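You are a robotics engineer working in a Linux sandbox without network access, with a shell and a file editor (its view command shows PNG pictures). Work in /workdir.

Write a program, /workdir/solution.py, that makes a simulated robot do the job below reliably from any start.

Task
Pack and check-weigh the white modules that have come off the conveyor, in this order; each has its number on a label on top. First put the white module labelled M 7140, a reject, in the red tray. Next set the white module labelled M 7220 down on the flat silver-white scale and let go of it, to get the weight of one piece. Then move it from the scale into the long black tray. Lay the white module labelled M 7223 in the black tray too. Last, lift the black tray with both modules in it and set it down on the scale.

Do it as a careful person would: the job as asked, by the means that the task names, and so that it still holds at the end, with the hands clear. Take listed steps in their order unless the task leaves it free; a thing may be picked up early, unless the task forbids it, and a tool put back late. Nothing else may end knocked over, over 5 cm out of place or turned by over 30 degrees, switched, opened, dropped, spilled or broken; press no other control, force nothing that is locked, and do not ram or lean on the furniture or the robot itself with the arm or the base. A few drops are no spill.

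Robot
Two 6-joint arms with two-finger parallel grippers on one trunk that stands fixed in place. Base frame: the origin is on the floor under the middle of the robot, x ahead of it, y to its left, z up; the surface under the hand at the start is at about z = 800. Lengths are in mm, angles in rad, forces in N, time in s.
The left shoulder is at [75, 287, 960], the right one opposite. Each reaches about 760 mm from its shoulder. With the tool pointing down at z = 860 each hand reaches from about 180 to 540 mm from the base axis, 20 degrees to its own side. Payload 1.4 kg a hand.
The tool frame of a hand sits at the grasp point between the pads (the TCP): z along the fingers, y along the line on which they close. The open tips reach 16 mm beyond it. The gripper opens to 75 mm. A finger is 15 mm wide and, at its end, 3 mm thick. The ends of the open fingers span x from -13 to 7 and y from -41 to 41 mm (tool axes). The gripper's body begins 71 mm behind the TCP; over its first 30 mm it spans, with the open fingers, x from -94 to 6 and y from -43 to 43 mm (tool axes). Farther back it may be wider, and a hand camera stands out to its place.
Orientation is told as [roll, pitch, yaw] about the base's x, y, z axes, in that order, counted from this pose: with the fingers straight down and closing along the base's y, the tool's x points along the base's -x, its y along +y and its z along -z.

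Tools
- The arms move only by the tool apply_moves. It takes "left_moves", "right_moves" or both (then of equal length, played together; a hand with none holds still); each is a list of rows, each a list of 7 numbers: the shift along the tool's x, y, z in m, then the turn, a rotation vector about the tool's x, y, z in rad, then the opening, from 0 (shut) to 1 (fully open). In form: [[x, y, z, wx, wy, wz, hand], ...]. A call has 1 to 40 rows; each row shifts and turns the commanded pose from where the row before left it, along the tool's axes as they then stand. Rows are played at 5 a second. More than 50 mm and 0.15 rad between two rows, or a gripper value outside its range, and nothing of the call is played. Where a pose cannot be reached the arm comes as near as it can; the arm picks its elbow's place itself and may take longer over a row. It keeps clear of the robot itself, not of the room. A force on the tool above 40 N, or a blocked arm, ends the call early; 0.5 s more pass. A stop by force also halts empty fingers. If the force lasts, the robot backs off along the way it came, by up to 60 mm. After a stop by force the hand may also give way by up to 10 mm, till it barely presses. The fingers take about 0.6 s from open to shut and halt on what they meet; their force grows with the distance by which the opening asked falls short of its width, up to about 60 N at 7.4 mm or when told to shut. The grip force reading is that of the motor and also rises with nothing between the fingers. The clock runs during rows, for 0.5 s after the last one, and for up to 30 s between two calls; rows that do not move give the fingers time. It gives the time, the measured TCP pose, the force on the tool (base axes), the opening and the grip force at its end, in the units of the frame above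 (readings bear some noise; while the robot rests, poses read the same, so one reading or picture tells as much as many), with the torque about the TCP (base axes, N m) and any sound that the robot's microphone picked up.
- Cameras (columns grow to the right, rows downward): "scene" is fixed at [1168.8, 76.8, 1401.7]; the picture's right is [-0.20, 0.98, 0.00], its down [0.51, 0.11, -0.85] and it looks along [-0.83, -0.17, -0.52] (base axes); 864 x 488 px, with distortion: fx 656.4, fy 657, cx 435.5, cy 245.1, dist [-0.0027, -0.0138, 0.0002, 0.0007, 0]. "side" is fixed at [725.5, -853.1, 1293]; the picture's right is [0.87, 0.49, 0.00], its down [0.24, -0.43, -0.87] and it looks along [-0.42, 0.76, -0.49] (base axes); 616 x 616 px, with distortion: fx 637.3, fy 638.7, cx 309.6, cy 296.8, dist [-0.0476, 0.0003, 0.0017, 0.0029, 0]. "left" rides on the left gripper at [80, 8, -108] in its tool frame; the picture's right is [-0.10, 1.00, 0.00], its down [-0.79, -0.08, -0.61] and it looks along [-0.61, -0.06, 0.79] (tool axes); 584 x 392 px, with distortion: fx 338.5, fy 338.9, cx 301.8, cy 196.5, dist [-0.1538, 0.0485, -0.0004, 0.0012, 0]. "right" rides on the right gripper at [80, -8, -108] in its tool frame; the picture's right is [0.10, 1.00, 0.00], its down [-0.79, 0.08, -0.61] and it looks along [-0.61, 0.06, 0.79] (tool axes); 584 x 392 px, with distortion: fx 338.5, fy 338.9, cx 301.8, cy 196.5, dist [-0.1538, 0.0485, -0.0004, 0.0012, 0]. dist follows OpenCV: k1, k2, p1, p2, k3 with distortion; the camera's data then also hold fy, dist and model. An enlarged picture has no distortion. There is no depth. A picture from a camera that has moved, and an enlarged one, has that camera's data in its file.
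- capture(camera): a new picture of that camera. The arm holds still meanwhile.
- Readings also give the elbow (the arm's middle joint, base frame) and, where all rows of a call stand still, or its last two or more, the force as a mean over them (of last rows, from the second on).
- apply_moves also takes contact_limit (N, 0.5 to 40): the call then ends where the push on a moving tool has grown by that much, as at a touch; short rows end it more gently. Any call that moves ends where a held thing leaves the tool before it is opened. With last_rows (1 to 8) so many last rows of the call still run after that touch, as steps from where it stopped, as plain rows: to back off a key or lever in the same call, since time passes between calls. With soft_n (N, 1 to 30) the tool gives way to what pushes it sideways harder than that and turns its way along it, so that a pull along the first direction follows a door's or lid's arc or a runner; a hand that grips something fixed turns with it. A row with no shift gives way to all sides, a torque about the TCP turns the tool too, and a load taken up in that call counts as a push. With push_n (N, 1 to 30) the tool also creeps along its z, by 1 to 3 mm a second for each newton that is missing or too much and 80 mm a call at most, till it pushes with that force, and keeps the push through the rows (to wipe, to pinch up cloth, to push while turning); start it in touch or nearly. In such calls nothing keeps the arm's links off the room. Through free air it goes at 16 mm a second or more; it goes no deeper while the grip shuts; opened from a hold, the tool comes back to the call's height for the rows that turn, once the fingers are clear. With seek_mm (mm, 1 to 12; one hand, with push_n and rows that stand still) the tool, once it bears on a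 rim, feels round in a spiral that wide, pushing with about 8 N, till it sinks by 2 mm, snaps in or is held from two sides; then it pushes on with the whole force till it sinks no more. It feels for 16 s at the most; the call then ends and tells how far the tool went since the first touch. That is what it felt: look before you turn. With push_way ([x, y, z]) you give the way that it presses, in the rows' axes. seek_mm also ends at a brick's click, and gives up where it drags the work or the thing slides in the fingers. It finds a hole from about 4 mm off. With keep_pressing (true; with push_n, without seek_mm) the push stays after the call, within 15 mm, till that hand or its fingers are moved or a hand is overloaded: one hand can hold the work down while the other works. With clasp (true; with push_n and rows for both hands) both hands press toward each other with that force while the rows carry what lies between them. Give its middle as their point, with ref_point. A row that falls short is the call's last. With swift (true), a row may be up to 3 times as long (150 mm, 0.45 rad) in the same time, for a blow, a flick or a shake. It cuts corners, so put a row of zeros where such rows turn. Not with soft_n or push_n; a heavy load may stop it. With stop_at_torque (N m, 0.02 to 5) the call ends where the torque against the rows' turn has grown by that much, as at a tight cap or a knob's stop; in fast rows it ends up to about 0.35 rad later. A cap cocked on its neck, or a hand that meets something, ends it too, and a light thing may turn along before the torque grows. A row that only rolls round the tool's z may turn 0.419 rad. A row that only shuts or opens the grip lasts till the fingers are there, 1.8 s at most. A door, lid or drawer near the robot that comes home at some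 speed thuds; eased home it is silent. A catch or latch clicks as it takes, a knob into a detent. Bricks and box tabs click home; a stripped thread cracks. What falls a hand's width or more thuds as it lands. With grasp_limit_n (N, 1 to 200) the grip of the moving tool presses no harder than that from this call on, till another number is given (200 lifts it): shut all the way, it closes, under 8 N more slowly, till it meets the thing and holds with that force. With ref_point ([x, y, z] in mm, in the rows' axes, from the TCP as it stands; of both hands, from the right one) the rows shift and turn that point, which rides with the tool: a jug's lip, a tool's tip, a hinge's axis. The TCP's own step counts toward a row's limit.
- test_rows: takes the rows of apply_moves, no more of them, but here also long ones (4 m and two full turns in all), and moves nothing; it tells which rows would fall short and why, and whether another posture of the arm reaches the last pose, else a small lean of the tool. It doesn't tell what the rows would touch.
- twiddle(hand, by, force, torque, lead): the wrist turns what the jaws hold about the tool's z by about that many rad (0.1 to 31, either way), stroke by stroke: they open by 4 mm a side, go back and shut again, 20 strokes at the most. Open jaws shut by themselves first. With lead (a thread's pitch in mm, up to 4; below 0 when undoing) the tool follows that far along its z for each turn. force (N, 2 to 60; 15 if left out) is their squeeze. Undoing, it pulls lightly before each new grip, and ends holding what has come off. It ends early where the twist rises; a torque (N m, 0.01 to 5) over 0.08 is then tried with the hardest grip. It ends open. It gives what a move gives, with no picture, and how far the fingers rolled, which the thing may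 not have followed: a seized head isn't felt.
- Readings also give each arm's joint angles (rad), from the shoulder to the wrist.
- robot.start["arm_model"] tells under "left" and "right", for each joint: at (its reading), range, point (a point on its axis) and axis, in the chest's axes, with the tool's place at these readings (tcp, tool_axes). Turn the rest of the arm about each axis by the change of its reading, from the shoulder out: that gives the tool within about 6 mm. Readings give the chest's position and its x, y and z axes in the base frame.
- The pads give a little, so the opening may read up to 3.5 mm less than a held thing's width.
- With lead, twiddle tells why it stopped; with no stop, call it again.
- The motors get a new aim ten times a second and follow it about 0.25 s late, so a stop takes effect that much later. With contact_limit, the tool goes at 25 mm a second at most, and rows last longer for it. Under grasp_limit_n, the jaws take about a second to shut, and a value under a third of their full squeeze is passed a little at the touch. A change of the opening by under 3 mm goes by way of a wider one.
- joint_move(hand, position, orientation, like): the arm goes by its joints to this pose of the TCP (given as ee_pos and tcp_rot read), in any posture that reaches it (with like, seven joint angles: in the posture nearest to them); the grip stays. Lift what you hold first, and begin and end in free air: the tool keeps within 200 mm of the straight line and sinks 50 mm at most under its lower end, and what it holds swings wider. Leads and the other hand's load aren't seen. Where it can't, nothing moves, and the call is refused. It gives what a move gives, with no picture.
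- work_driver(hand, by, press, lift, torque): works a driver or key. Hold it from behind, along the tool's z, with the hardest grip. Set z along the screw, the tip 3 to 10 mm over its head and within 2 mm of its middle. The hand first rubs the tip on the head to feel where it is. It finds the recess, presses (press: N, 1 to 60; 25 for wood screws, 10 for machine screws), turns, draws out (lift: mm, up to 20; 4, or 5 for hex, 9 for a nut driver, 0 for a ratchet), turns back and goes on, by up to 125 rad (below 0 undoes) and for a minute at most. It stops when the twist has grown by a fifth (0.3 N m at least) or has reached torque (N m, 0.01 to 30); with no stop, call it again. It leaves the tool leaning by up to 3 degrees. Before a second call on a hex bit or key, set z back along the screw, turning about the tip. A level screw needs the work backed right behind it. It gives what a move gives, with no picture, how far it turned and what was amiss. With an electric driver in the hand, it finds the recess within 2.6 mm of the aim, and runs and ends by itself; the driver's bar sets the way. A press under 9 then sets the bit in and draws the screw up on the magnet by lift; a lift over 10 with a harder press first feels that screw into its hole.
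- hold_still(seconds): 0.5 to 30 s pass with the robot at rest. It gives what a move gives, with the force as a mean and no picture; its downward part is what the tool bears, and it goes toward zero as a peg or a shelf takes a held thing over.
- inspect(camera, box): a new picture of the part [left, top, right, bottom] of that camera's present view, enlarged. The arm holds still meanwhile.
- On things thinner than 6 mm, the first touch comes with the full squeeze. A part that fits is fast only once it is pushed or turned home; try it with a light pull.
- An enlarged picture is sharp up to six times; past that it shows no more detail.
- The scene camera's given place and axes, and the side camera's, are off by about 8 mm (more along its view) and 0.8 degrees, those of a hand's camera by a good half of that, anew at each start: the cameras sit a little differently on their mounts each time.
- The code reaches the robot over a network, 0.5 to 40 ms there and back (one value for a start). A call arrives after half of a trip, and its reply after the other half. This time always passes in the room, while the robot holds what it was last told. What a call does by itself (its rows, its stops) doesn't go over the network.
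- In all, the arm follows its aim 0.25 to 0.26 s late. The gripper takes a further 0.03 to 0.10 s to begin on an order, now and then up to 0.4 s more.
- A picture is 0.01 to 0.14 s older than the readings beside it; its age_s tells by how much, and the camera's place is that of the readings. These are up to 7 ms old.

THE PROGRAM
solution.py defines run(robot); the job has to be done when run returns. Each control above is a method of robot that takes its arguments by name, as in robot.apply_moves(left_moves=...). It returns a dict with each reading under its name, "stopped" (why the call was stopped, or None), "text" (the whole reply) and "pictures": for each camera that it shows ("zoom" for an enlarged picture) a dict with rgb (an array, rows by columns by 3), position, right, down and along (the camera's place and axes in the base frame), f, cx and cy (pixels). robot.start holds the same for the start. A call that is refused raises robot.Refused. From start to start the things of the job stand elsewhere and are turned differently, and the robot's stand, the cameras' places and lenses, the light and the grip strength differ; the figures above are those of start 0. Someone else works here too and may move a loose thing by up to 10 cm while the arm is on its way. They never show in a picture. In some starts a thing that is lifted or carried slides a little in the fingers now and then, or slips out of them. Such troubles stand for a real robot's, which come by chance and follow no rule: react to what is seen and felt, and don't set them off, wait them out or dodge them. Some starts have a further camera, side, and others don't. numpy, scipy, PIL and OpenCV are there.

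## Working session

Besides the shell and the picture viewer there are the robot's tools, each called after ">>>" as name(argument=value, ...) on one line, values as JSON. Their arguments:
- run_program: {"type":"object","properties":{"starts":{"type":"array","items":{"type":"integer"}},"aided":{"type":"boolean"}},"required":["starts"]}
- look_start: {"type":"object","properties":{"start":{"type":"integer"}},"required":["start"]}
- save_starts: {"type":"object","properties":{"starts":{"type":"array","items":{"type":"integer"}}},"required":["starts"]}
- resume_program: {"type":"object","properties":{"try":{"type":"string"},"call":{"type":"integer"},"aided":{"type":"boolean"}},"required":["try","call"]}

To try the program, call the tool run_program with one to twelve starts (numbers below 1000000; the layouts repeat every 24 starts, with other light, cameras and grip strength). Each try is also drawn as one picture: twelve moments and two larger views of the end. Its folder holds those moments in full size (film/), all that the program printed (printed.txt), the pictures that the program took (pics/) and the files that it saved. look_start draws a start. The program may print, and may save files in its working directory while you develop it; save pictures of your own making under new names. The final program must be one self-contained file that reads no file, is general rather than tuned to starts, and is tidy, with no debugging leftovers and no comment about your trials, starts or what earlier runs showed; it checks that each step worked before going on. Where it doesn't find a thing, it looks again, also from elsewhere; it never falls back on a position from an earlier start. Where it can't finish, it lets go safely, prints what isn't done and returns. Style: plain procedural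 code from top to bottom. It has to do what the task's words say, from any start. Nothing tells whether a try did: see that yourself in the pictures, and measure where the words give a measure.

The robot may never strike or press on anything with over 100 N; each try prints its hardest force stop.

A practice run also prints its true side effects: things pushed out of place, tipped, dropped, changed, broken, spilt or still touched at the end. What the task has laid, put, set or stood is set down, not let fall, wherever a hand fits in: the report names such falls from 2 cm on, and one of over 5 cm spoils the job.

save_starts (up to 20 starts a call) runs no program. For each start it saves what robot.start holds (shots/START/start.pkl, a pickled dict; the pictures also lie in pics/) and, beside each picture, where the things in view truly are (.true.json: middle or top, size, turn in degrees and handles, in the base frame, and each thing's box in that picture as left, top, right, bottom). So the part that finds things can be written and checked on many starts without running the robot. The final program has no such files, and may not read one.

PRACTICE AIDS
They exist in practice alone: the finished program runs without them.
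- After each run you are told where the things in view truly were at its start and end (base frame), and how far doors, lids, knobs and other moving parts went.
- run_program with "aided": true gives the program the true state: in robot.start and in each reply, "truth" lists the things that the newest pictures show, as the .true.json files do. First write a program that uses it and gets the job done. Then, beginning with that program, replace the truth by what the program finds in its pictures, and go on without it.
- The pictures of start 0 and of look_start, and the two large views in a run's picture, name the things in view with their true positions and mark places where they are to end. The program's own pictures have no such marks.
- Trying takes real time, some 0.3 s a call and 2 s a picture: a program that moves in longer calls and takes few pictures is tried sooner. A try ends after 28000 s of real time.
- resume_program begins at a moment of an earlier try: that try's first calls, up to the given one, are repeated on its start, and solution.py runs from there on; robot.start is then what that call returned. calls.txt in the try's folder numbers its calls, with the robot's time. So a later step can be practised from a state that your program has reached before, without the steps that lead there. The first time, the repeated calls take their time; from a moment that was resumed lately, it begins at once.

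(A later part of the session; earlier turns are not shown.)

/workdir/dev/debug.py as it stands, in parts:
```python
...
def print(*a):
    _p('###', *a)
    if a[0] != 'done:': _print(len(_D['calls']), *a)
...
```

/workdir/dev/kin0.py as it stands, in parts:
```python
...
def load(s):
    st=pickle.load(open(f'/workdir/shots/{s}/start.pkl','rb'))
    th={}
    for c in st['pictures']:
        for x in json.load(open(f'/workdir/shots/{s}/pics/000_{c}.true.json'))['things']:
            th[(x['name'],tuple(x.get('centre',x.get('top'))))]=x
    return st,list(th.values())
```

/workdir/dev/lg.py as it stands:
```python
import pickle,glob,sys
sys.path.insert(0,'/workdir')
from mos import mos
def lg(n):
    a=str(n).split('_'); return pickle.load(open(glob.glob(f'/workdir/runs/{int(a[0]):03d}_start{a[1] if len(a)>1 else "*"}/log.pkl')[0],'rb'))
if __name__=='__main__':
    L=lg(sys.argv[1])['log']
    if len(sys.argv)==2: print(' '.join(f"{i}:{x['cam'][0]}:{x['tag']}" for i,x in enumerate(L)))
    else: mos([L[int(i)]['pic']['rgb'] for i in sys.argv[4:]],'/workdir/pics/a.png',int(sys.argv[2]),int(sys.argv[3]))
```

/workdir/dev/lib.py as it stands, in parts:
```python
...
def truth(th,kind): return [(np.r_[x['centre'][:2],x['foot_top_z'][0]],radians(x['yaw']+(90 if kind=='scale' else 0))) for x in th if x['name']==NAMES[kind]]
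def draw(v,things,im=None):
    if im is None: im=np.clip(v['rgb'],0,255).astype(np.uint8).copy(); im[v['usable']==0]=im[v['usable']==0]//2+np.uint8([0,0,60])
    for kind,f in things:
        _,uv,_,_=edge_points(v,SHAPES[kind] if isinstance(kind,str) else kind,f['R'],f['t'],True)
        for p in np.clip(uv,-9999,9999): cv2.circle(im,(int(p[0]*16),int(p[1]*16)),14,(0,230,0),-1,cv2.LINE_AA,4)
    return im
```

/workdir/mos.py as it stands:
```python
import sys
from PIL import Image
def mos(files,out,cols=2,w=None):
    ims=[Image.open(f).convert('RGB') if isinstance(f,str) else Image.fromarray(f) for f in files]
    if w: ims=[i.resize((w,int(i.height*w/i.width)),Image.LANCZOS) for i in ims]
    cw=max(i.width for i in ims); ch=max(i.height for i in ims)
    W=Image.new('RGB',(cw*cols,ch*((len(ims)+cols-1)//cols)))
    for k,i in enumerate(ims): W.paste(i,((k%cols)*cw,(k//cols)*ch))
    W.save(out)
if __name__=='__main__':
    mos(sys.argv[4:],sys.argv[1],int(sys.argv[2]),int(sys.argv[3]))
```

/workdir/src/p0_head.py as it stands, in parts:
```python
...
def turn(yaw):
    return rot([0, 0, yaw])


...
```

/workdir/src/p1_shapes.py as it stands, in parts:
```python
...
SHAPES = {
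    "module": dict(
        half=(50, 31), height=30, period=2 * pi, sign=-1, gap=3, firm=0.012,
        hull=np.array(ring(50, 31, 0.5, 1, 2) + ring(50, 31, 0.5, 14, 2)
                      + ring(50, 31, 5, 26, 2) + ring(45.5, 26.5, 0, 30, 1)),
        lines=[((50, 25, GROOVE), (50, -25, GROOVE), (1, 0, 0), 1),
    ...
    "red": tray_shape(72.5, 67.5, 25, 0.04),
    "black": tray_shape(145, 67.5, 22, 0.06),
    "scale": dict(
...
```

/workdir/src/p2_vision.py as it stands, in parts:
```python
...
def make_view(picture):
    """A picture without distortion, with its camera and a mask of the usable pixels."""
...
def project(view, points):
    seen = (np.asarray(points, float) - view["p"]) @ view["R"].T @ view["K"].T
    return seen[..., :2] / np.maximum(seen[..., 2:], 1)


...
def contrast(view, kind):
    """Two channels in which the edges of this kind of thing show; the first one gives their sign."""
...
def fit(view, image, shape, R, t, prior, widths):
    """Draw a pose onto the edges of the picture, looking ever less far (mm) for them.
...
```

```bash
cd /workdir && cat src/p6_job.py dev/debug.py
```

```text
# ---------------------------------------------------------------- holding and letting go

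def holds(job):
    return job.load is not None and job.reading[job.hand + "_grip_width"] > 1.5


def take_hold(job, name, least, most):
    """Shut the fingers on a thing of this width, and keep where it was taken and how it sits in them."""
    width = set_fingers(job, job.hand, 0)
    if not least < width < most:
        raise Setback(f"the fingers did not shut on {title(name)}")
    tool = pose(job, job.hand)
    job.load = SimpleNamespace(name=name, origin=tool, seat=relative(tool, job.things[name]))


def let_go(job):
    """Open the hand and draw it back along its fingers."""
    hand, opening = job.hand, 1.0
    if job.load:
        p, R = combine(pose(job, hand), job.load.seat)
        p[2] = min(p[2], TABLE + 18)
        remember(job, job.load.name, (p, turn(yaw_of(R))))
        opening = 0.4 if job.load.name == "black" else 1.0
    job.load = None
    set_fingers(job, hand, opening)
    start = pose(job, hand)
    go(job, hand, backed(start, 40), backed(start, 90), pace=14)


def recover(job):
    """After a setback: set down what is still held where it came from, and clear the hand."""
    try:
        play(job, job.hand, [np.zeros(6)] * 3)
        if holds(job):
            origin = job.load.origin
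            if norm(pose(job, job.hand)[0] - origin[0]) > 15:
                p, R = pose(job, job.hand)
                height = max(p[2], origin[0][2] + 48)
                go(job, job.hand, (np.r_[p[:2], height], R), (np.r_[origin[0][:2], height], origin[1]), pace=15)
                arrive(job, job.hand, raised(origin, 30), pace=15)
            touch_down(job, job.hand, origin, 25)
    except Setback as setback:
        print("while setting down:", setback)
    for _ in range(2):
        try:
            if job.load is None and job.opening[job.hand] > 0 and pose(job, job.hand)[0][2] < TABLE + 70:
                go(job, job.hand, backed(pose(job, job.hand), 80), pace=14)
            elif job.load or job.opening[job.hand] == 0:
                let_go(job)
            return
        except Setback as setback:
            print("while clearing the hand:", setback)


# ---------------------------------------------------------------- moving a module

def pick_module(job, hand, label, grasp):
    """Line the open hand up over the module, following it till it lies still, and take it."""
    take_turn(job, hand)
    job.opening[hand] = 1.0
    travel(job, hand, backed(combine(job.things[label], grasp), 90))
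    for look in range(12):
        before = job.things[label]
        found = sight_module(job, take_view(job, hand), label, look > 0 or label in job.handled)
        if found is None:
            lose(job, label)
        take = combine(note(job, hand, label, found), grasp)
        if not can_reach(job, hand, take, backed(take, 40)):
            raise Setback(f"{title(label)} needs another grasp")
        off, askew = relative(take, pose(job, hand))
        askew, slack = norm(rotvec(askew)), 1 + look / 8
        still = look > 0 and norm(job.things[label][0] - before[0]) < 5 * slack
        if still and off[2] > -55 and abs(off[0]) < 4 * slack and abs(off[1]) < 1.8 * slack and askew < 0.03 * slack:
            break
        go(job, hand, backed(take, 40 if norm(off[:2]) < 20 and askew < 0.2 else 90), pace=20)
    else:
        raise Setback(f"could not line up with {title(label)}")
    go(job, hand, take, pace=12)
    if relative(take, pose(job, hand))[0][2] < -4:
        go(job, hand, take, pace=12)
    if relative(take, pose(job, hand))[0][2] < -8:
        raise Setback(f"the fingers did not get round {title(label)}")
    take_hold(job, label, 56, 66)
    job.handled.add(label)


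def view_with_load(job):
    """A view from the hand that carries. It shows how a module sits in the fingers; the load is masked."""
    if not holds(job):
        raise Setback(f"{title(job.load.name)} slipped out of the fingers")
    tool, view = pose(job, job.hand), take_view(job, job.hand)
    t, R = combine(tool, job.load.seat)
    if job.load.name != "black":
        swings = [rot(angle * tool[1][:, 1]) for angle in (0, -0.15, 0.15, -0.35, 0.35)]
        starts = [(S @ R, tool[0] + S @ (t - tool[0]) - sunk * UP) for S in swings for sunk in (0, 8)]
        found = settle(view, "module", starts, [10, 4, 10, 0.04, 0.2, 0.04])[0]
        if found["rating"] > 0.3:
            t, R = found["t"], found["R"]
            job.load.seat = relative(tool, (t, R))
    hide(view, body(job.load.name, (t, R)), 8)
    return view


def tool_for(job, goal, planned):
    """The pose of the hand that puts its module at goal, as level as the arm can hold it there."""
    seat = job.load.seat
    level = goal[1] @ seat[1].T
    for share in (1, 0.5, 0):
        R = planned @ rot(share * rotvec(planned.T @ level))
        tool = goal[0] - R @ seat[0], R
        tool = raised(tool, goal[0][2] + 1 - body(job.load.name, combine(tool, seat))[:, 2].min())
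        if R[2, 2] < -0.66 and can_reach(job, job.hand, tool, raised(tool, 40)):
            break
    return tool


def lay_module(job, name, berth, grasp, level):
    """Carry the held module low over the table to a tray or the scale and set it down there."""
    hand = job.hand
    over = 48 - FLOORS[name][0]
    near = False
    for _ in range(8):
        goal = combine(job.things[name], berth)
        put = tool_for(job, goal, goal[1] @ grasp[1])
        job.level[hand] = level
        hover = raised(put, over)
        if not near:
            back = vantage(job, hand, hover, name)[0] - hover[0]
            hover = hover[0] + back * min(1, 60 / max(norm(back), 1)), hover[1]
        arrive(job, hand, hover, within=4 if near else 7, pace=22)
        before = job.things[name]
        view = view_with_load(job)
        found = sight_place(view, name, before, [3, 3, 2, 0.006, 0.006, 0.03] if near
                            else [25, 25, 3, 0.008, 0.008, 0.2], 0 if near else 120)
        if found is None and not near:
            raise Setback(f"{title(name)} is not in sight")
        moved = 99 if found is None else norm(note(job, hand, name, found, False)[0] - before[0])
        if near and moved < 8:
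            goal = combine(job.things[name], berth)
            put = tool_for(job, goal, goal[1] @ grasp[1])
            arrive(job, hand, raised(put, over - 10), within=4, pace=12)
            if touch_down(job, hand, put, 14) < 10:
                return let_go(job)
            go(job, hand, raised(pose(job, hand), 35), pace=12)
        near = not near and moved < 25
    raise Setback(f"could not set the module down in {title(name)}")


def confirm_module(job, label, name):
    """See that the module just let go lies flat where it should."""
    hand = job.hand
    view = take_view(job, hand)
    found = sight_module(job, view, label, True)
    if found is None:
        lose(job, label)
    module = note(job, hand, label, found, False)
    t, R = job.things[name]
    found = sight_place(view, name, (np.r_[t[:2], module[0][2] - FLOORS[name][0]], R), [8, 8, 2, 0.01, 0.01, 0.1], 0)
    if found is None:
        examine(job, name, hand)
    else:
        note(job, hand, name, found, False)
    if not lies_on(module, job.things[name], name):
        raise Setback(f"{title(label)} does not lie flat in its place")
    if name == "black":
        job.packed[label] = relative(job.things[name], module)


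def lift_module(job, label):
    on_scale = lies_on(job.things[label], job.things["scale"], "scale")
    arrive(job, job.hand, raised(pose(job, job.hand), 32 if on_scale else 48), within=8, pace=12)
    view_with_load(job)


def move_module(job, label, name):
    job.packed.pop(label, None)
    plan, measured_by = None, None
    for _ in range(3):
        plan = plan_move(job, job.things[label], job.things[name], berths(job, label, name))
        if measured_by is not None and (plan is None or plan[0] == measured_by):
            break
        hand, grasp, berth = plan or (None, None, None)
        examine(job, name, hand, plan and combine(combine(job.things[name], berth), grasp))
        measured_by, level = job.hand, job.level[job.hand]
    if plan is None:
        (hand, grasp, berth), stop = plan_halfway(job, label, name)
        pick_module(job, hand, label, grasp)
        lift_module(job, label)
        put = combine(combine(stop, berth), grasp)
        arrive(job, hand, raised(put, 55), pace=22)
        touch_down(job, hand, raised(put, 10), 30)
        let_go(job)
        raise Setback(f"{title(label)} has to change hands")
    hand, grasp, berth = plan
    pick_module(job, hand, label, grasp)
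    lift_module(job, label)
    lay_module(job, name, berth, grasp, level)
    confirm_module(job, label, name)


# ---------------------------------------------------------------- moving the black tray

def pull_tray(job):
    """Hook the shut fingers behind the near wall of the tray and draw it nearer, as far as there is room."""
    tray, way = job.things["black"], np.array([-1.0, 0, 0])
    distance = 0
    while distance < 150 and is_free(job, "black", (tray[0] + (distance + 15) * way, tray[1]), 6):
        distance += 15
        if plan_carry(job, (tray[0] + (distance - 20) * way, tray[1]), 20):
            break
    spot_in_tray = combine(tray, (np.array([gap_in_tray(job), np.copysign(25, invert(tray)[0][1]), 26]), DOWN))[0]
    for lean, hand in product(range(10, 41, 5), HANDS):
        hook = spot_in_tray, tool_rot(0, -radians(lean), wrap(yaw_of(tray[1]) + pi / 2, pi))
        end = hook[0] + (distance + 25) * way, hook[1]
        if distance and can_reach(job, hand, hook, end, raised(hook, 45)):
            examine(job, "black", hand, hook)
            if job.hand != hand or norm(job.things["black"][0] - tray[0]) > 40:
                raise Setback("the black tray has moved")
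            hook, end = (combine(job.things["black"], relative(tray, tool)) for tool in (hook, end))
            job.opening[hand] = 0
            arrive(job, hand, raised(hook, 45))
            if touch_down(job, hand, hook, 20) > 12:
                raise Setback("the fingers did not get into the black tray")
            height = pose(job, hand)[0][2] + 4
            go(job, hand, (np.r_[end[0][:2], height], end[1]), pace=10)
            go(job, hand, (pose(job, hand)[0] - 8 * way, end[1]), raised(end, 70), pace=14)
            remember(job, "black", (job.things["black"][0] + distance * way, tray[1]))
            job.opening[hand] = 1.0
            return


def pinch_tray(job, hand, pinch):
    """Take the tray by its near rim, one finger inside and one outside."""
    take_turn(job, hand)
    job.opening[hand] = 0.55
    travel(job, hand, backed(combine(job.things["black"], pinch), 90))
    for look in range(6):
        before = job.things["black"]
        spread = [3, 12, 8, 0.04, 0.04, 0.07] if look == 0 else [2, 6, 4, 0.015, 0.015, 0.03]
        found = sight_place(take_view(job, hand), "black", before, spread, 0 if look else 30)
        if found is None or norm(found["t"] - before[0]) > 45:
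            raise Setback("the black tray has moved")
        take = combine(note(job, hand, "black", found), pinch)
        off = relative(take, pose(job, hand))[0]
        if look > 0 and norm(job.things["black"][0] - before[0]) < 8 and norm(off[:2]) < 7:
            break
        arrive(job, hand, backed(take, 45), pace=20)
    else:
        raise Setback("could not line up with the black tray")
    go(job, hand, raised(take, 14), pace=12)
    if touch_down(job, hand, take, 20) > 12:
        raise Setback("the fingers did not get over the rim of the black tray")
    take_hold(job, "black", 1.5, 10)


def carry_tray(job, berth, pinch):
    """Lift the tray, bring it in toward the robot, then over the scale, and set it down on the pan."""
    hand, start = job.hand, pose(job, job.hand)
    lift = max(25, TABLE + 75 - start[0][2]) if lies_on(job.things["black"], job.things["scale"], "scale") else 52
    arrive(job, hand, raised(start, lift), within=8, pace=8)
    view_with_load(job)
    put = combine(combine(job.things["scale"], berth), pinch)
    shift = put[0] - start[0]
    bend = start[0] + [min(shift[0], 0.3 * shift[0]), 0.3 * shift[1], lift]
    go(job, hand, (bend, start[1] @ rot(0.6 * rotvec(start[1].T @ put[1]))), pace=14)
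    for _ in range(4):
        arrive(job, hand, raised(put, 36), within=6, pace=14)
        before = job.things["scale"]
        found = sight_place(view_with_load(job), "scale", before, [15, 15, 8, 0.04, 0.04, 0.1], 120)
        moved = 0 if found is None else norm((found["t"] - before[0])[:2])
        if found is not None:
            note(job, hand, "scale", found, False)
        goal = combine(job.things["scale"], berth)
        put = combine((goal[0], turn(yaw_of(goal[1]))), pinch)
        if moved < 25:
            break
    arrive(job, hand, raised(put, 30), within=6, pace=10)
    touch_down(job, hand, put, 30)
    let_go(job)


def check_load(job):
    """See what is in the black tray, and put back a module that is not."""
    find(job, ["black"])
    find(job, [SAMPLE, SECOND])
    job.packed = {label: relative(job.things["black"], job.things[label]) for label in (SAMPLE, SECOND)
                  if lies_on(job.things[label], job.things["black"], "black")}
    for label in (SAMPLE, SECOND):
        if label not in job.packed:
            move_module(job, label, "black")


def weigh_tray(job):
    if job.disturbed:
        check_load(job)
    examine(job, "scale")
    carrier = job.hand
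    examine(job, "black", carrier)
    if plan_carry(job, job.things["black"], 25) is None:
        pull_tray(job)
        examine(job, "black", carrier)
    plan = plan_carry(job, job.things["black"], 35)
    if plan is None:
        raise Setback("no hand reaches the rim of the black tray")
    hand, pinch, berth = plan
    pinch_tray(job, hand, pinch)
    job.disturbed = True
    carry_tray(job, berth, pinch)
    examine(job, "black", hand)
    x, y, _ = relative(combine(job.things["scale"], berth), job.things["black"])[0]
    if abs(x) > 40 or abs(y) > 25:
        raise Setback("the black tray does not stand on the pan")
    check_load(job)


# ---------------------------------------------------------------- the job

def survey(job):
    for hand in HANDS:
        park(job, hand)
    find(job, [REJECT, SAMPLE, SECOND, "red", "black", "scale"])
    places = np.array([job.things[label][0] for label in (REJECT, SAMPLE, SECOND)])
    job.row = places[:, 1].min(), places[:, 1].max()
    job.front = min(body(name, job.things[name])[:, 0].min() for name in job.things) + 15


def weigh_module(job):
    move_module(job, SAMPLE, "scale")
    job.reading = job.robot.hold_still(seconds=2)


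def attempt(job, step):
    for _ in range(7):
        try:
            step(job)
            return True
        except (Setback, job.robot.Refused) as setback:
            print("setback:", setback)
            recover(job)
    return False


def run(robot):
    start = robot.start
    job = SimpleNamespace(
        robot=robot, reading=start, hand="left", load=None, disturbed=False,
        things={}, packed={}, handled=set(), searches={},
        arms={hand: arm_model(start, hand) for hand in HANDS},
        mounts={hand: camera_mount(start, hand) for hand in HANDS},
        level={hand: np.eye(3) for hand in HANDS}, opening={hand: 1.0 for hand in HANDS})
    steps = [("find the modules, the trays and the scale", survey),
             (f"put M {REJECT} in the red tray", lambda job: move_module(job, REJECT, "red")),
             (f"weigh M {SAMPLE}", weigh_module),
             (f"lay M {SAMPLE} in the black tray", lambda job: move_module(job, SAMPLE, "black")),
             (f"lay M {SECOND} in the black tray", lambda job: move_module(job, SECOND, "black")),
             ("set the black tray on the scale", weigh_tray)]
    while steps and attempt(job, steps[0][1]):
        print("done:", steps.pop(0)[0])
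    attempt(job, lambda job: park(job, job.hand))
    for words, _ in steps:
        print("NOT done:", words)


# ======== practice-only tracing
import pickle as _pk, traceback as _tb, time as _tm
_D = dict(calls=[], truth={}, job=None, n=0, views=[])
_NM = {'reject tray': 'red', 'parts tray': 'black', 'kitchen scale': 'scale', 'radio module': 'module'}
def _r(x, n=0): return np.round(np.asarray(x, float), n).tolist() if n else np.round(np.asarray(x, float)).astype(int).tolist()
def _p(*a): _D['trace'].append(f"[{len(_D['calls'])} t={_D['job'].reading['t'] if _D['job'] else 0:.0f}] " + ' '.join(map(str, a)))
_print = print
def print(*a):
    _p('###', *a)
    if a[0] != 'done:': _print(len(_D['calls']), *a)
def _case(fn, v, *a): _D['cases'].append((len(_D['calls']), fn, dict(v, rgb=cv2.imencode('.png', v['rgb'].astype(np.uint8))[1], usable=cv2.imencode('.png', v['usable'].astype(np.uint8))[1]), a))
class _Rob:
    def __init__(s, r): s.r = r; s.start = r.start; s.Refused = r.Refused
    def __getattr__(s, n):
        def f(**k):
            r = getattr(s.r, n)(**k)
            q = {a: b for a, b in r.items() if a != 'text'}
            if q.get('pictures'): q['pictures'] = {c: dict(v, rgb=cv2.imencode('.png', v['rgb'])[1].tobytes()) for c, v in q['pictures'].items()}
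            _D['calls'].append((n, k, q))
            if r.get('truth'): _D['truth'] = r['truth']
            return r
        return f
def _true(name, t):
    c = [x for x in _D['truth'] if _NM.get(x['name']) == kind_of(name)]
    if not c: return ''
    x = min(c, key=lambda x: norm(np.array(x['centre']) - t)); return f"err {_r(t - np.r_[x['centre'][:2], x['foot_top_z'][0]])}"
def _wrap(name, after=None, before=None):
    g = globals()[name]
    def f(*a, **k):
        if before: before(*a, **k)
        r = g(*a, **k)
        if after: after(r, *a, **k)
        return r
    globals()[name] = f
def _show(view, kind, f, tag):
    im = np.clip(view['rgb'], 0, 255).astype(np.uint8); im[view['usable'] == 0] //= 2
    if f:
        for p in np.clip(edge_points(view, SHAPES[kind], f['R'], f['t'], True)[1], -9999, 9999): cv2.circle(im, (int(p[0] * 16), int(p[1] * 16)), 16, (0, 230, 0), -1, cv2.LINE_AA, 4)
    cv2.putText(im, f"{len(_D['calls'])} {tag}", (5, 22), 0, .7, (255, 255, 0), 2)
    _D['views'].append((len(_D['calls']), kind, f['rating'] if f else 0, cv2.imencode('.jpg', im[..., ::-1])[1].tobytes()))
def _q(f): return f"r{f['rating']:.2f} s{f['score']:.2f} v{f['seen']:.2f} tilt {_r(np.degrees(rotvec(f['R'] @ turn(-yaw_of(f['R']))))[:2], 1)}" if f else 'NONE'
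_wrap('sight_module', lambda r, job, v, l, k: (_case('module', v, l, job.things[l], k, r), _show(v, 'module', r, l), _p('module', l, _q(r))))
_wrap('sight_place', lambda r, v, kind, fr, *a: (_case('place', v, kind, fr, *a, r), _show(v, kind, r, kind), _p('place', kind, _q(r), 'shift', r and _r(r['t'] - fr[0]))))
_wrap('remember', lambda r, job, n, fr: _p('   ->', n, _r(r[0]), round(np.degrees(yaw_of(r[1]))), _true(n, r[0])))
_wrap('spot', lambda r, job, c, names: _p('spot', c, sorted(r)))
_wrap('touch_down', lambda r, job, h, g, b: _p('touch', round(r, 1), 'xy', _r((pose(job, h)[0] - g[0])[:2]), 'F', job.reading[h + '_contact_force']))
_wrap('take_hold', lambda r, job, n, *a: _p('hold', n, job.reading[job.hand + '_grip_width'], 'tool in thing', _r(invert(job.load.seat)[0], 1)))
_wrap('view_with_load', lambda r, job: _p('seat', _r(invert(job.load.seat)[0], 1), 'lean', round(np.degrees(tilt_of(job.load.seat[1] @ DOWN)), 1), 'w', job.reading[job.hand + '_grip_width'], 'z', job.reading[job.hand + '_ee_pos'][2]))
_wrap('pick_module', before=lambda job, h, l, g: _p('PICK', l, h, 'lean', round(np.degrees(tilt_of(g[1] @ DOWN))), _r(g[0])))
_wrap('pinch_tray', before=lambda job, h, g: _p('PINCH', h, 'lean', round(np.degrees(tilt_of(g[1] @ DOWN))), _r(g[0])))
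_wrap('pull_tray', before=lambda job: _p('PULL'))
_wrap('survey', before=lambda job: _D.update(job=job))
_run = run
def run(robot):
    _D.update(calls=[], views=[], cases=[], trace=[], job=None, truth={})
    try: _run(_Rob(robot))
    except Exception: print(_tb.format_exc())
    finally:
        _pk.dump(dict(start=dict(robot.start), calls=_D['calls'], views=_D['views'], cases=_D['cases']), open('log.pkl', 'wb')); open('trace.txt', 'w').write('\n'.join(_D['trace']) + '\n'); print('END t', _D['job'].reading['t'], 'cpu', round(_tm.process_time()))
```

```bash
cd /workdir && cat dev/t3.py dev/t1.py dev/lib.py dev/vw.py mk.sh; ls runs; cat runs/007*/trace.txt | head -150
```

```text
from lib import *
class Fake:
    def capture(s,camera): return dict(pictures={camera:s.pic})
def mkjob(D): return SimpleNamespace(robot=Fake(),mounts={h:camera_mount(D['start'],h) for h in HANDS},level={h:np.eye(3) for h in HANDS})
def tilt(R): return np.degrees(rotvec(R@turn(-yaw_of(R))))[:2]
if __name__=='__main__':
 rng=np.random.default_rng(0); ims=[]
 want=sys.argv[1]
 for run in('6_7','6_20','6_11','5'):
  D=lg(run); job=mkjob(D); seen={}
  for i,x in enumerate(D['log']):
    for k in NAMES:
        if truth(x['truth'] or [],k) and (k!='module' or 1): seen[k]=truth(x['truth'],k)
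    if x['cam'] not in HANDS or x['box']: continue
    job.reading=x['read']; job.robot.pic=x['pic']; v=take_view(job,x['cam']); tag=x['tag']
    kind={'mo':'module','m0':'module','m1':'module','m2':'module','re':'red','sl':'black','ri':'black','sc':'scale'}.get(tag[:2])
    if kind!=want or tag.endswith('up') or kind=='module' and not seen.get(kind): continue
    p,R=pose(job,x['cam']); t,y=min(seen[kind],key=lambda a:norm(a[0]-p-R[:,2]*40))
    if 58<x['read'][x['cam']+'_grip_width']<65:
        m=min(truth(x['truth'],'module'),key=lambda a:norm(a[0]-p)); hide(v,SHAPES['module']['hull']@turn(m[1]).T+p-22*UP,10)
    if kind=='black':
        for m in truth(x['truth'],'module'):
            if norm(m[0]-p)>45: hide(v,SHAPES['module']['hull']@turn(m[1]).T+m[0],10)
    g=t+np.r_[rng.uniform(-50,50,2),0]; t0=time.time(); yaws=y+np.radians(np.arange(-30,31,10 if kind=='module' else 4)+rng.uniform(-5,5))
    st=[(turn(yw),pl) for dz in(-20,-10,0,10,20) for sc,pl,yw in (search_lid(v,g+dz*UP,(110,110),yaws,2) if kind=='module' else search_outline(v,kind,g+dz*UP,(110,110),yaws,3))]
    F=settle(v,kind,st,[25,25,12,.06,.06,.2]); f=F[0]; o=[a['rating'] for a in F if norm(a['t']-f['t'])>25]
    print(run,i,tag,f"r {f['rating']:.2f} s {f['score']:.2f} seen {f['seen']:.2f} other {max(o+[0]):.2f}",(f['t']-t).round(),tilt(f['R']).round(1),round(np.degrees(wrap(yaw_of(f['R'])-y)),1),read_number(v,f['R'],f['t']) if kind=='module' else '',f'{time.time()-t0:.1f}s')
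    im=draw(v,[(kind,f)]); cv2.putText(im,f'{run} {i}',(5,20),0,.7,(255,255,0),2); ims.append((f['rating'],im))
 ims.sort(key=lambda a:a[0]); mos([a[1] for a in ims[:9]],'../pics/a.png',3,560)
from lib import *
C=np.array([520,0,800.]);H=(250,620)
cam=sys.argv[1]
res={}
for s in range(0,40):
    st,th=load(s); v=make_view(st['pictures'][cam]); o=f'{s:2d}'
    for kind in('red','black','scale','module'):
        if kind=='module': c=search_lid(v,C,H,np.radians(np.arange(0,360,10)),14,border=7)
        else: c=search_outline(v,kind,C,H,np.radians(np.arange(0,360 if kind=='scale' else 180,6 if kind!='black' else 4)),6)
        img=contrast(v,kind); F=[]
        for sc,p,y0 in c:
          for y in((y0,y0+pi) if kind in('module','scale') else (y0,)):
            f=fit(v,img,SHAPES[kind],turn(y),p,(turn(y),p,[20,20,8,.01,.01,.3]),(6,4,3)); lk=likeness(v,kind,f['R'],f['t'])
            f['t']=v['p']+(f['t']-v['p'])*(800-v['p'][2])/(f['t'][2]-v['p'][2])
            F.append((f['score']*f['seen']**.5*lk,f['score'],lk,sc,f))
        T=truth(th,kind)
        if not T: continue
        bad=[x for x in F if min(norm(x[4]['t']-t[0]) for t in T)>=60 ]; bad=max(bad,key=lambda x:x[0]) if bad else (0,0,0,0,dict(t=np.zeros(3)))
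        for t in T:
            g=[x for x in F if norm(x[4]['t']-t[0])<60]; g=max(g,key=lambda x:x[0]) if g else None
            dy=np.degrees(wrap(yaw_of(g[4]['R'])-t[1],SHAPES[kind]['period'])) if g else 0
            res.setdefault(kind,[]).append((g[0] if g else 0,bad[0]))
            if not g or g[0]<bad[0]+.12 or abs(dy)>6 or g[0]<.35: print(s,kind,t[0],np.round(g[:4],2) if g else None,f'dyaw {dy:.0f}','bad',np.round(bad[:4],2),bad[4]['t'].round())
for k,r in res.items(): print(k,np.percentile(np.array(r)[:,0],[0,10,50]).round(2),np.percentile(np.array(r)[:,1],[50,90,100]).round(2))
import glob,pickle,json,sys,time
sys.path.insert(0,'/workdir')
for _f in sorted(glob.glob('/workdir/src/p*.py')): exec(compile(open(_f).read(),_f,'exec'))
from lg import lg
from mos import mos
from kin0 import load
NAMES={'red':'reject tray','black':'parts tray','scale':'kitchen scale','module':'radio module'}
def truth(th,kind): return [(np.r_[x['centre'][:2],x['foot_top_z'][0]],radians(x['yaw']+(90 if kind=='scale' else 0))) for x in th if x['name']==NAMES[kind]]
def draw(v,things,im=None):
    if im is None: im=np.clip(v['rgb'],0,255).astype(np.uint8).copy(); im[v['usable']==0]=im[v['usable']==0]//2+np.uint8([0,0,60])
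    for kind,f in things:
        _,uv,_,_=edge_points(v,SHAPES[kind] if isinstance(kind,str) else kind,f['R'],f['t'],True)
        for p in np.clip(uv,-9999,9999): cv2.circle(im,(int(p[0]*16),int(p[1]*16)),14,(0,230,0),-1,cv2.LINE_AA,4)
    return im
import pickle,glob,sys,cv2,numpy as np
sys.path.insert(0,'/workdir')
from mos import mos
a=sys.argv[1].split('_'); D=pickle.load(open(glob.glob(f'/workdir/runs/{int(a[0]):03d}_start{a[1]}/log.pkl')[0],'rb'))
sel=sys.argv[4:]; ims=[cv2.imdecode(np.frombuffer(j,np.uint8),1)[...,::-1] for n,k,r,j in D['views'] if str(n) in sel or k in sel or f'{n}{k[0]}' in sel]
for s in sel:
    if s[0]=='p': ims+=[cv2.imdecode(np.frombuffer(v['rgb'],np.uint8),1) for v in D['calls'][int(s[1:])-1][2]['pictures'].values()]
mos(ims,'/workdir/pics/a.png',int(sys.argv[2]),int(sys.argv[3]))
cd /workdir; if [ "$1" = final ]; then cat src/p*.py > solution.py; else cat src/p*.py dev/debug.py > solution.py; fi; python3 -c "import solution"
003_start0
004_start22
005_start22
006_start11
006_start20
006_start7
007_start0cat: 'runs/007*/trace.txt': No such file or directory
```

```bash
cd /workdir/dev && sed -i 's/"black": tray_shape(145, 67.5, 22, 0.06)/"black": tray_shape(145, 67.5, 22, 0.03)/' ../src/p1_shapes.py && (python3 t3.py black > /tmp/a.txt 2>&1 & python3 t1.py scene > /tmp/b.txt 2>&1; wait); cat /tmp/a.txt /tmp/b.txt
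```

```text
6_7 16 slot 90 r 0.60 s 0.72 seen 0.54 other 0.57 [-1. 11. 22.] [3.5 0.2] -3.3  0.7s
6_7 17 slot 45 r 0.57 s 0.72 seen 0.46 other 0.43 [-0.  8. 19.] [ 3.7 -0.6] -3.0  0.7s
6_7 20 rim 110 r 0.69 s 0.79 seen 0.63 other 0.62 [ 5.  3. 20.] [2.6 0. ] -2.5  0.6s
6_7 21 rim 30 r 0.58 s 0.68 seen 0.58 other 0.57 [-2. 37. 18.] [2.5 2. ] -2.4  0.7s
6_7 28 slot 90 r 0.58 s 0.69 seen 0.56 other 0.37 [ 3. -4. 12.] [ 0.8 -2.5] 0.9  0.6s
6_7 29 slot 45 r 0.59 s 0.74 seen 0.49 other 0.40 [ 2. -2. 10.] [ 0.3 -2.1] 0.6  0.7s
6_7 32 rim 110 r 0.60 s 0.64 seen 0.79 other 0.44 [-0.  5. 17.] [-0.3 -1.7] -0.5  0.6s
6_7 33 rim 30 r 0.56 s 0.75 seen 0.37 other 0.55 [  1. -14.  13.] [-1.1 -1.2] -0.4  0.7s
6_20 16 slot 90 r 0.66 s 0.82 seen 0.48 other 0.59 [-2. -5. -0.] [-0.3  0.1] 0.5  0.7s
6_20 17 slot 45 r 0.62 s 0.82 seen 0.40 other 0.59 [-1. -5. -1.] [-0.3 -0. ] 0.6  0.7s
6_20 20 rim 110 r 0.61 s 0.68 seen 0.71 other 0.51 [-7. -7.  5.] [-1.2  0.4] 0.4  0.6s
6_20 21 rim 30 r 0.60 s 0.74 seen 0.50 other 0.52 [-5. -5.  5.] [-0.8  0.5] 0.4  0.7s
6_20 25 slot 90 r 0.65 s 0.76 seen 0.58 other 0.50 [  1. -10.  12.] [-2.1  0.7] -2.2  0.7s
6_20 26 slot 45 r 0.61 s 0.76 seen 0.46 other 0.50 [-15. -11.  21.] [-2.1  0.6] -1.9  0.7s
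6_20 29 rim 110 r 0.31 s 0.36 seen 0.60 other 0.27 [  99. -129.   20.] [-0.5 -0.1] 5.6  0.7s
6_20 30 rim 30 r 0.52 s 0.63 seen 0.55 other 0.45 [  0. -60.  21.] [-2.9 -0.1] -0.9  0.8s
6_11 16 slot 90 r 0.65 s 0.75 seen 0.61 other 0.42 [ 9.  7. 15.] [-0.2 -3. ] -1.4  0.7s
6_11 17 slot 45 r 0.65 s 0.81 seen 0.46 other 0.40 [ 5.  9. 16.] [-0.3  0.4] -1.9  0.7s
6_11 20 rim 110 r 0.64 s 0.75 seen 0.59 other 0.52 [ 4.  1. 20.] [-0.2 -2.5] -0.3  0.6s
6_11 21 rim 30 r 0.54 s 0.67 seen 0.50 other 0.50 [-4. -3. 13.] [-0.1 -0.9] -0.2  0.6s
6_11 28 slot 90 r 0.66 s 0.79 seen 0.55 other 0.43 [ 3. -8. 14.] [-1.9 -3.3] -0.7  0.6s
6_11 29 slot 45 r 0.64 s 0.84 seen 0.41 other 0.40 [-1. -9. 18.] [-1.1  0.8] 0.4  0.7s
6_11 32 rim 110 r 0.64 s 0.73 seen 0.63 other 0.43 [ 1. -7. 20.] [-2.1 -2.2] -1.1  0.7s
6_11 33 rim 30 r 0.30 s 0.41 seen 0.37 other 0.27 [-11.   1.  20.] [ 0.4 -0. ] 2.5  0.7s
5 28 slotL hover r 0.56 s 0.81 seen 0.29 other 0.45 [ 9. -9. 16.] [-2.4 -0.5] 1.6  0.7s
5 29 slotL above r 0.48 s 0.65 seen 0.37 other 0.46 [-1. -9. 19.] [-1.7  0.7] 4.0  0.7s
5 31 slotL after r 0.55 s 0.61 seen 0.71 other 0.48 [ 11. -14.  17.] [-2.2 -0.5] 2.1  0.6s
5 39 slotR hover r 0.48 s 0.75 seen 0.23 other 0.47 [-5.  3. 12.] [-1.3 -0.5] -0.3  0.7s
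5 40 slotR above r 0.50 s 0.81 seen 0.20 other 0.47 [-3.  3.  6.] [-0.7 -0.7] -0.4  0.7s
5 42 slotR after r 0.50 s 0.73 seen 0.27 other 0.49 [-15.   7.  18.] [-1.1  0.1] -0.0  0.6s
5 44 rim hover r 0.69 s 0.81 seen 0.57 other 0.60 [ 1. -3. 12.] [-2.2 -2.6] 2.0  0.6s
5 45 rim near r 0.51 s 0.63 seen 0.51 other 0.46 [-1. -3. 12.] [-2.2 -2.7] 2.0  0.6s
5 46 rim at r 0.51 s 0.77 seen 0.25 other 0.48 [-3. 65. 19.] [0.7 0.3] 1.5  0.7s
0 black [566. -34. 800.] [0.51 0.51 1.   0.42] dyaw -0 bad [0.5 0.7 1.  0.4] [706. -15. 800.]
0 module [390. -38. 800.] [0.31 0.43 0.71 0.72] dyaw 2 bad [0.22 0.41 0.54 0.52] [ 672. -231.  800.]
2 scale [480. 300. 800.] None dyaw 0 bad [0.42 0.51 0.82 0.59] [ 769. -277.  800.]
3 black [630.   5. 800.] [0.35 0.35 1.   0.4 ] dyaw 0 bad [0.35 0.39 1.   0.31] [ 324. -448.  800.]
4 black [630. 143. 800.] [0.4  0.4  1.   0.31] dyaw 1 bad [0.34 0.34 1.   0.34] [271. -55. 800.]
5 black [643. -25. 800.] [0.44 0.44 1.   0.41] dyaw 0 bad [0.32 0.32 1.   0.33] [266. -71. 800.]
5 module [435. -18. 800.] [0.13 0.39 0.34 0.62] dyaw 0 bad [0.05 0.31 0.15 0.53] [714. 282. 800.]
6 black [580. -85. 800.] [0.42 0.42 1.   0.33] dyaw 0 bad [0.36 0.36 1.   0.3 ] [663.   9. 800.]
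7 red [ 510. -153.  800.] [0.54 0.54 1.   0.39] dyaw -89 bad [0 0 0 0] [0. 0. 0.]
7 black [563. 100. 800.] [0.42 0.42 1.   0.36] dyaw 0 bad [0.52 0.52 0.99 0.32] [465. 425. 800.]
7 module [ 391. -163.  800.] [0.19 0.36 0.54 0.62] dyaw 80 bad [0.09 0.49 0.19 0.5 ] [618. 373. 800.]
7 module [341. 210. 800.] None dyaw 0 bad [0.09 0.49 0.19 0.5 ] [618. 373. 800.]
7 module [395.  30. 800.] [0.27 0.45 0.61 0.53] dyaw 2 bad [0.09 0.49 0.19 0.5 ] [618. 373. 800.]
11 red [ 513. -294.  800.] [0.46 0.46 1.   0.33] dyaw -89 bad [0 0 0 0] [0. 0. 0.]
11 module [ 399. -128.  800.] [0.16 0.36 0.44 0.54] dyaw 2 bad [0.1  0.28 0.37 0.51] [411. -46. 800.]
11 module [397. 148. 800.] [0.2  0.39 0.52 0.58] dyaw 1 bad [0.1  0.28 0.37 0.51] [411. -46. 800.]
11 module [416.  22. 800.] [0.31 0.58 0.53 0.62] dyaw 1 bad [0.1  0.28 0.37 0.51] [411. -46. 800.]
12 red [ 559. -187.  800.] [0.47 0.47 1.   0.27] dyaw -90 bad [0.21 0.44 1.   0.27] [716. 575. 800.]
12 black [580.  62. 800.] [0.38 0.38 1.   0.31] dyaw 1 bad [0.34 0.43 1.   0.31] [654. 149. 800.]
12 module [430.  12. 800.] [0.28 0.5  0.56 0.8 ] dyaw 0 bad [0.13 0.35 0.38 0.54] [671. 330. 800.]
13 red [ 453. -412.  800.] [0.58 0.58 1.   0.32] dyaw 90 bad [0 0 0 0] [0. 0. 0.]
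13 black [634. -90. 800.] [0.42 0.42 1.   0.34] dyaw 1 bad [0.35 0.35 1.   0.29] [705.  18. 800.]
14 red [ 524. -294.  800.] [0.6  0.6  1.   0.34] dyaw 90 bad [0.27 0.27 1.   0.23] [ 485. -344.  800.]
14 black [630.  79. 800.] [0.37 0.37 1.   0.29] dyaw 0 bad [0.31 0.31 1.   0.31] [308. 137. 800.]
15 red [ 504. -350.  800.] [0.55 0.55 1.   0.38] dyaw 90 bad [0 0 0 0] [0. 0. 0.]
17 black [577.   7. 800.] [0.45 0.48 1.   0.39] dyaw 0 bad [0.53 0.82 1.   0.42] [750. -89. 800.]
18 black [580. 105. 800.] [0.4  0.4  1.   0.31] dyaw 0 bad [0.36 0.42 1.   0.34] [652. 186. 800.]
19 black [ 577. -133.  800.] [0.38 0.38 1.   0.39] dyaw 0 bad [0.35 0.35 1.   0.35] [ 582. -206.  800.]
20 red [ 560. -324.  800.] [0.54 0.54 1.   0.38] dyaw -90 bad [0 0 0 0] [0. 0. 0.]
20 black [580. -64. 800.] [0.38 0.38 1.   0.35] dyaw 0 bad [0.33 0.42 1.   0.3 ] [ 653. -138.  800.]
21 black [651. 140. 800.] [0.41 0.41 1.   0.41] dyaw -0 bad [0.37 0.37 1.   0.32] [291. -58. 800.]
22 black [530.  56. 800.] [0.4  0.4  1.   0.37] dyaw 0 bad [0.44 0.46 1.   0.36] [761.  76. 800.]
23 red [ 560. -305.  800.] [0.56 0.56 1.   0.49] dyaw 89 bad [0.   0.43 0.   0.27] [ 736. -284.  800.]
23 black [589. -60. 800.] [0.42 0.42 1.   0.36] dyaw -1 bad [0.31 0.49 0.92 0.29] [ 721. -337.  800.]
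24 black [566. -34. 800.] [0.31 0.31 1.   0.35] dyaw -0 bad [0.5  0.69 1.   0.41] [754. -60. 800.]
26 scale [480. 300. 800.] None dyaw 0 bad [0.31 0.53 0.59 0.64] [635. -93. 800.]
27 red [ 608. -273.  800.] [0.58 0.58 1.   0.33] dyaw 90 bad [0 0 0 0] [0. 0. 0.]
27 black [630.   5. 800.] [0.41 0.41 1.   0.41] dyaw 0 bad [0.3  0.42 0.9  0.31] [ 741. -348.  800.]
28 black [630. 143. 800.] [0.41 0.41 1.   0.37] dyaw 0 bad [0.34 0.36 1.   0.33] [ 341. -309.  800.]
29 red [ 527. -367.  800.] [0.52 0.52 1.   0.34] dyaw 89 bad [0 0 0 0] [0. 0. 0.]
29 black [643. -25. 800.] [0.41 0.41 1.   0.39] dyaw -0 bad [0.31 0.35 1.   0.28] [735. -76. 800.]
31 black [563. 100. 800.] [0.49 0.49 1.   0.46] dyaw -0 bad [0.49 0.67 1.   0.43] [716. -87. 800.]
32 red [ 538. -378.  800.] [0.52 0.52 1.   0.32] dyaw 90 bad [0 0 0 0] [0. 0. 0.]
32 black [619.  22. 800.] [0.49 0.5  1.   0.39] dyaw -1 bad [0.46 0.55 1.   0.41] [ 739. -101.  800.]
33 red [ 561. -317.  800.] [0.58 0.58 1.   0.35] dyaw 89 bad [0 0 0 0] [0. 0. 0.]
34 red [ 462. -314.  800.] [0.59 0.59 1.   0.36] dyaw 89 bad [0.31 0.31 1.   0.26] [ 400. -353.  800.]
34 black [616.  31. 800.] [0.49 0.49 1.   0.37] dyaw 0 bad [0.39 0.39 1.   0.33] [745. -92. 800.]
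35 red [ 513. -294.  800.] [0.52 0.52 1.   0.38] dyaw 89 bad [0.   0.41 0.   0.29] [ 721. -303.  800.]
35 black [548.  30. 800.] [0.31 0.31 1.   0.35] dyaw -0 bad [0.33 0.33 1.   0.29] [288.  26. 800.]
36 black [580.  62. 800.] [0.45 0.45 1.   0.39] dyaw 0 bad [0.35 0.47 1.   0.32] [649. 136. 800.]
36 module [430.  12. 800.] [0.35 0.53 0.66 0.76] dyaw 0 bad [0.04 0.29 0.13 0.52] [ 628. -305.  800.]
37 black [634. -90. 800.] [0.4  0.4  1.   0.33] dyaw 0 bad [0.4  0.42 1.   0.34] [292. 282. 800.]
38 black [630.  79. 800.] [0.37 0.37 1.   0.32] dyaw -0 bad [0.29 0.29 1.   0.29] [ 300. -204.  800.]
39 red [ 504. -350.  800.] [0.58 0.58 1.   0.52] dyaw 90 bad [0.   0.35 0.   0.26] [ 684. -329.  800.]
39 black [ 533. -107.  800.] [0.42 0.42 1.   0.35] dyaw 1 bad [0.43 0.43 1.   0.34] [750.  20. 800.]
red [0.4  0.46 0.56] [0.   0.   0.31]
black [0.31 0.37 0.41] [0.34 0.49 0.53]
scale [0.   0.68 0.81] [0.26 0.41 0.44]
module [0.   0.49 0.75] [0.15 0.29 0.48]
```

```bash
cd /workdir/dev && cat > g7.py <<'E'
from lib import *
ims=[]
for s in (24,35,3,7):
    st,th=load(s); v=make_view(st['pictures']['scene'])
    t,y=truth(th,'black')[0]
    img=contrast(v,'black')
    f=fit(v,img,SHAPES['black'],turn(y),t,(turn(y),t,[20,20,8,.01,.01,.3]),(16,9,5,2.5))
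    print(s,f['score'],f['t']-t)
    c=project(v,t).astype(int)
    im=draw(v,[('black',f)])
    g=img[...,0]; g=np.uint8(255*(g-g.min())/(g.max()-g.min()))
    crop=lambda a: cv2.resize(a[max(0,c[1]-70):c[1]+70,max(0,c[0]-150):c[0]+150],None,fx=3,fy=3,interpolation=cv2.INTER_NEAREST)
    ims+=[crop(im),crop(np.dstack([g]*3))]
mos(ims,'../pics/a.png',2,800)
E
python3 g7.py
```

```text
24 0.3897281323992615 [-6.4945502   6.87453913  0.65227772]
35 0.3132860878362675 [-2.88845548 -4.89035199 -0.04964088]
3 0.2640410212304146 [-1.93915698 -2.79825549 -0.26216895]
7 0.37679981477773944 [-4.05994804 -8.96043518 -0.40841435]
```

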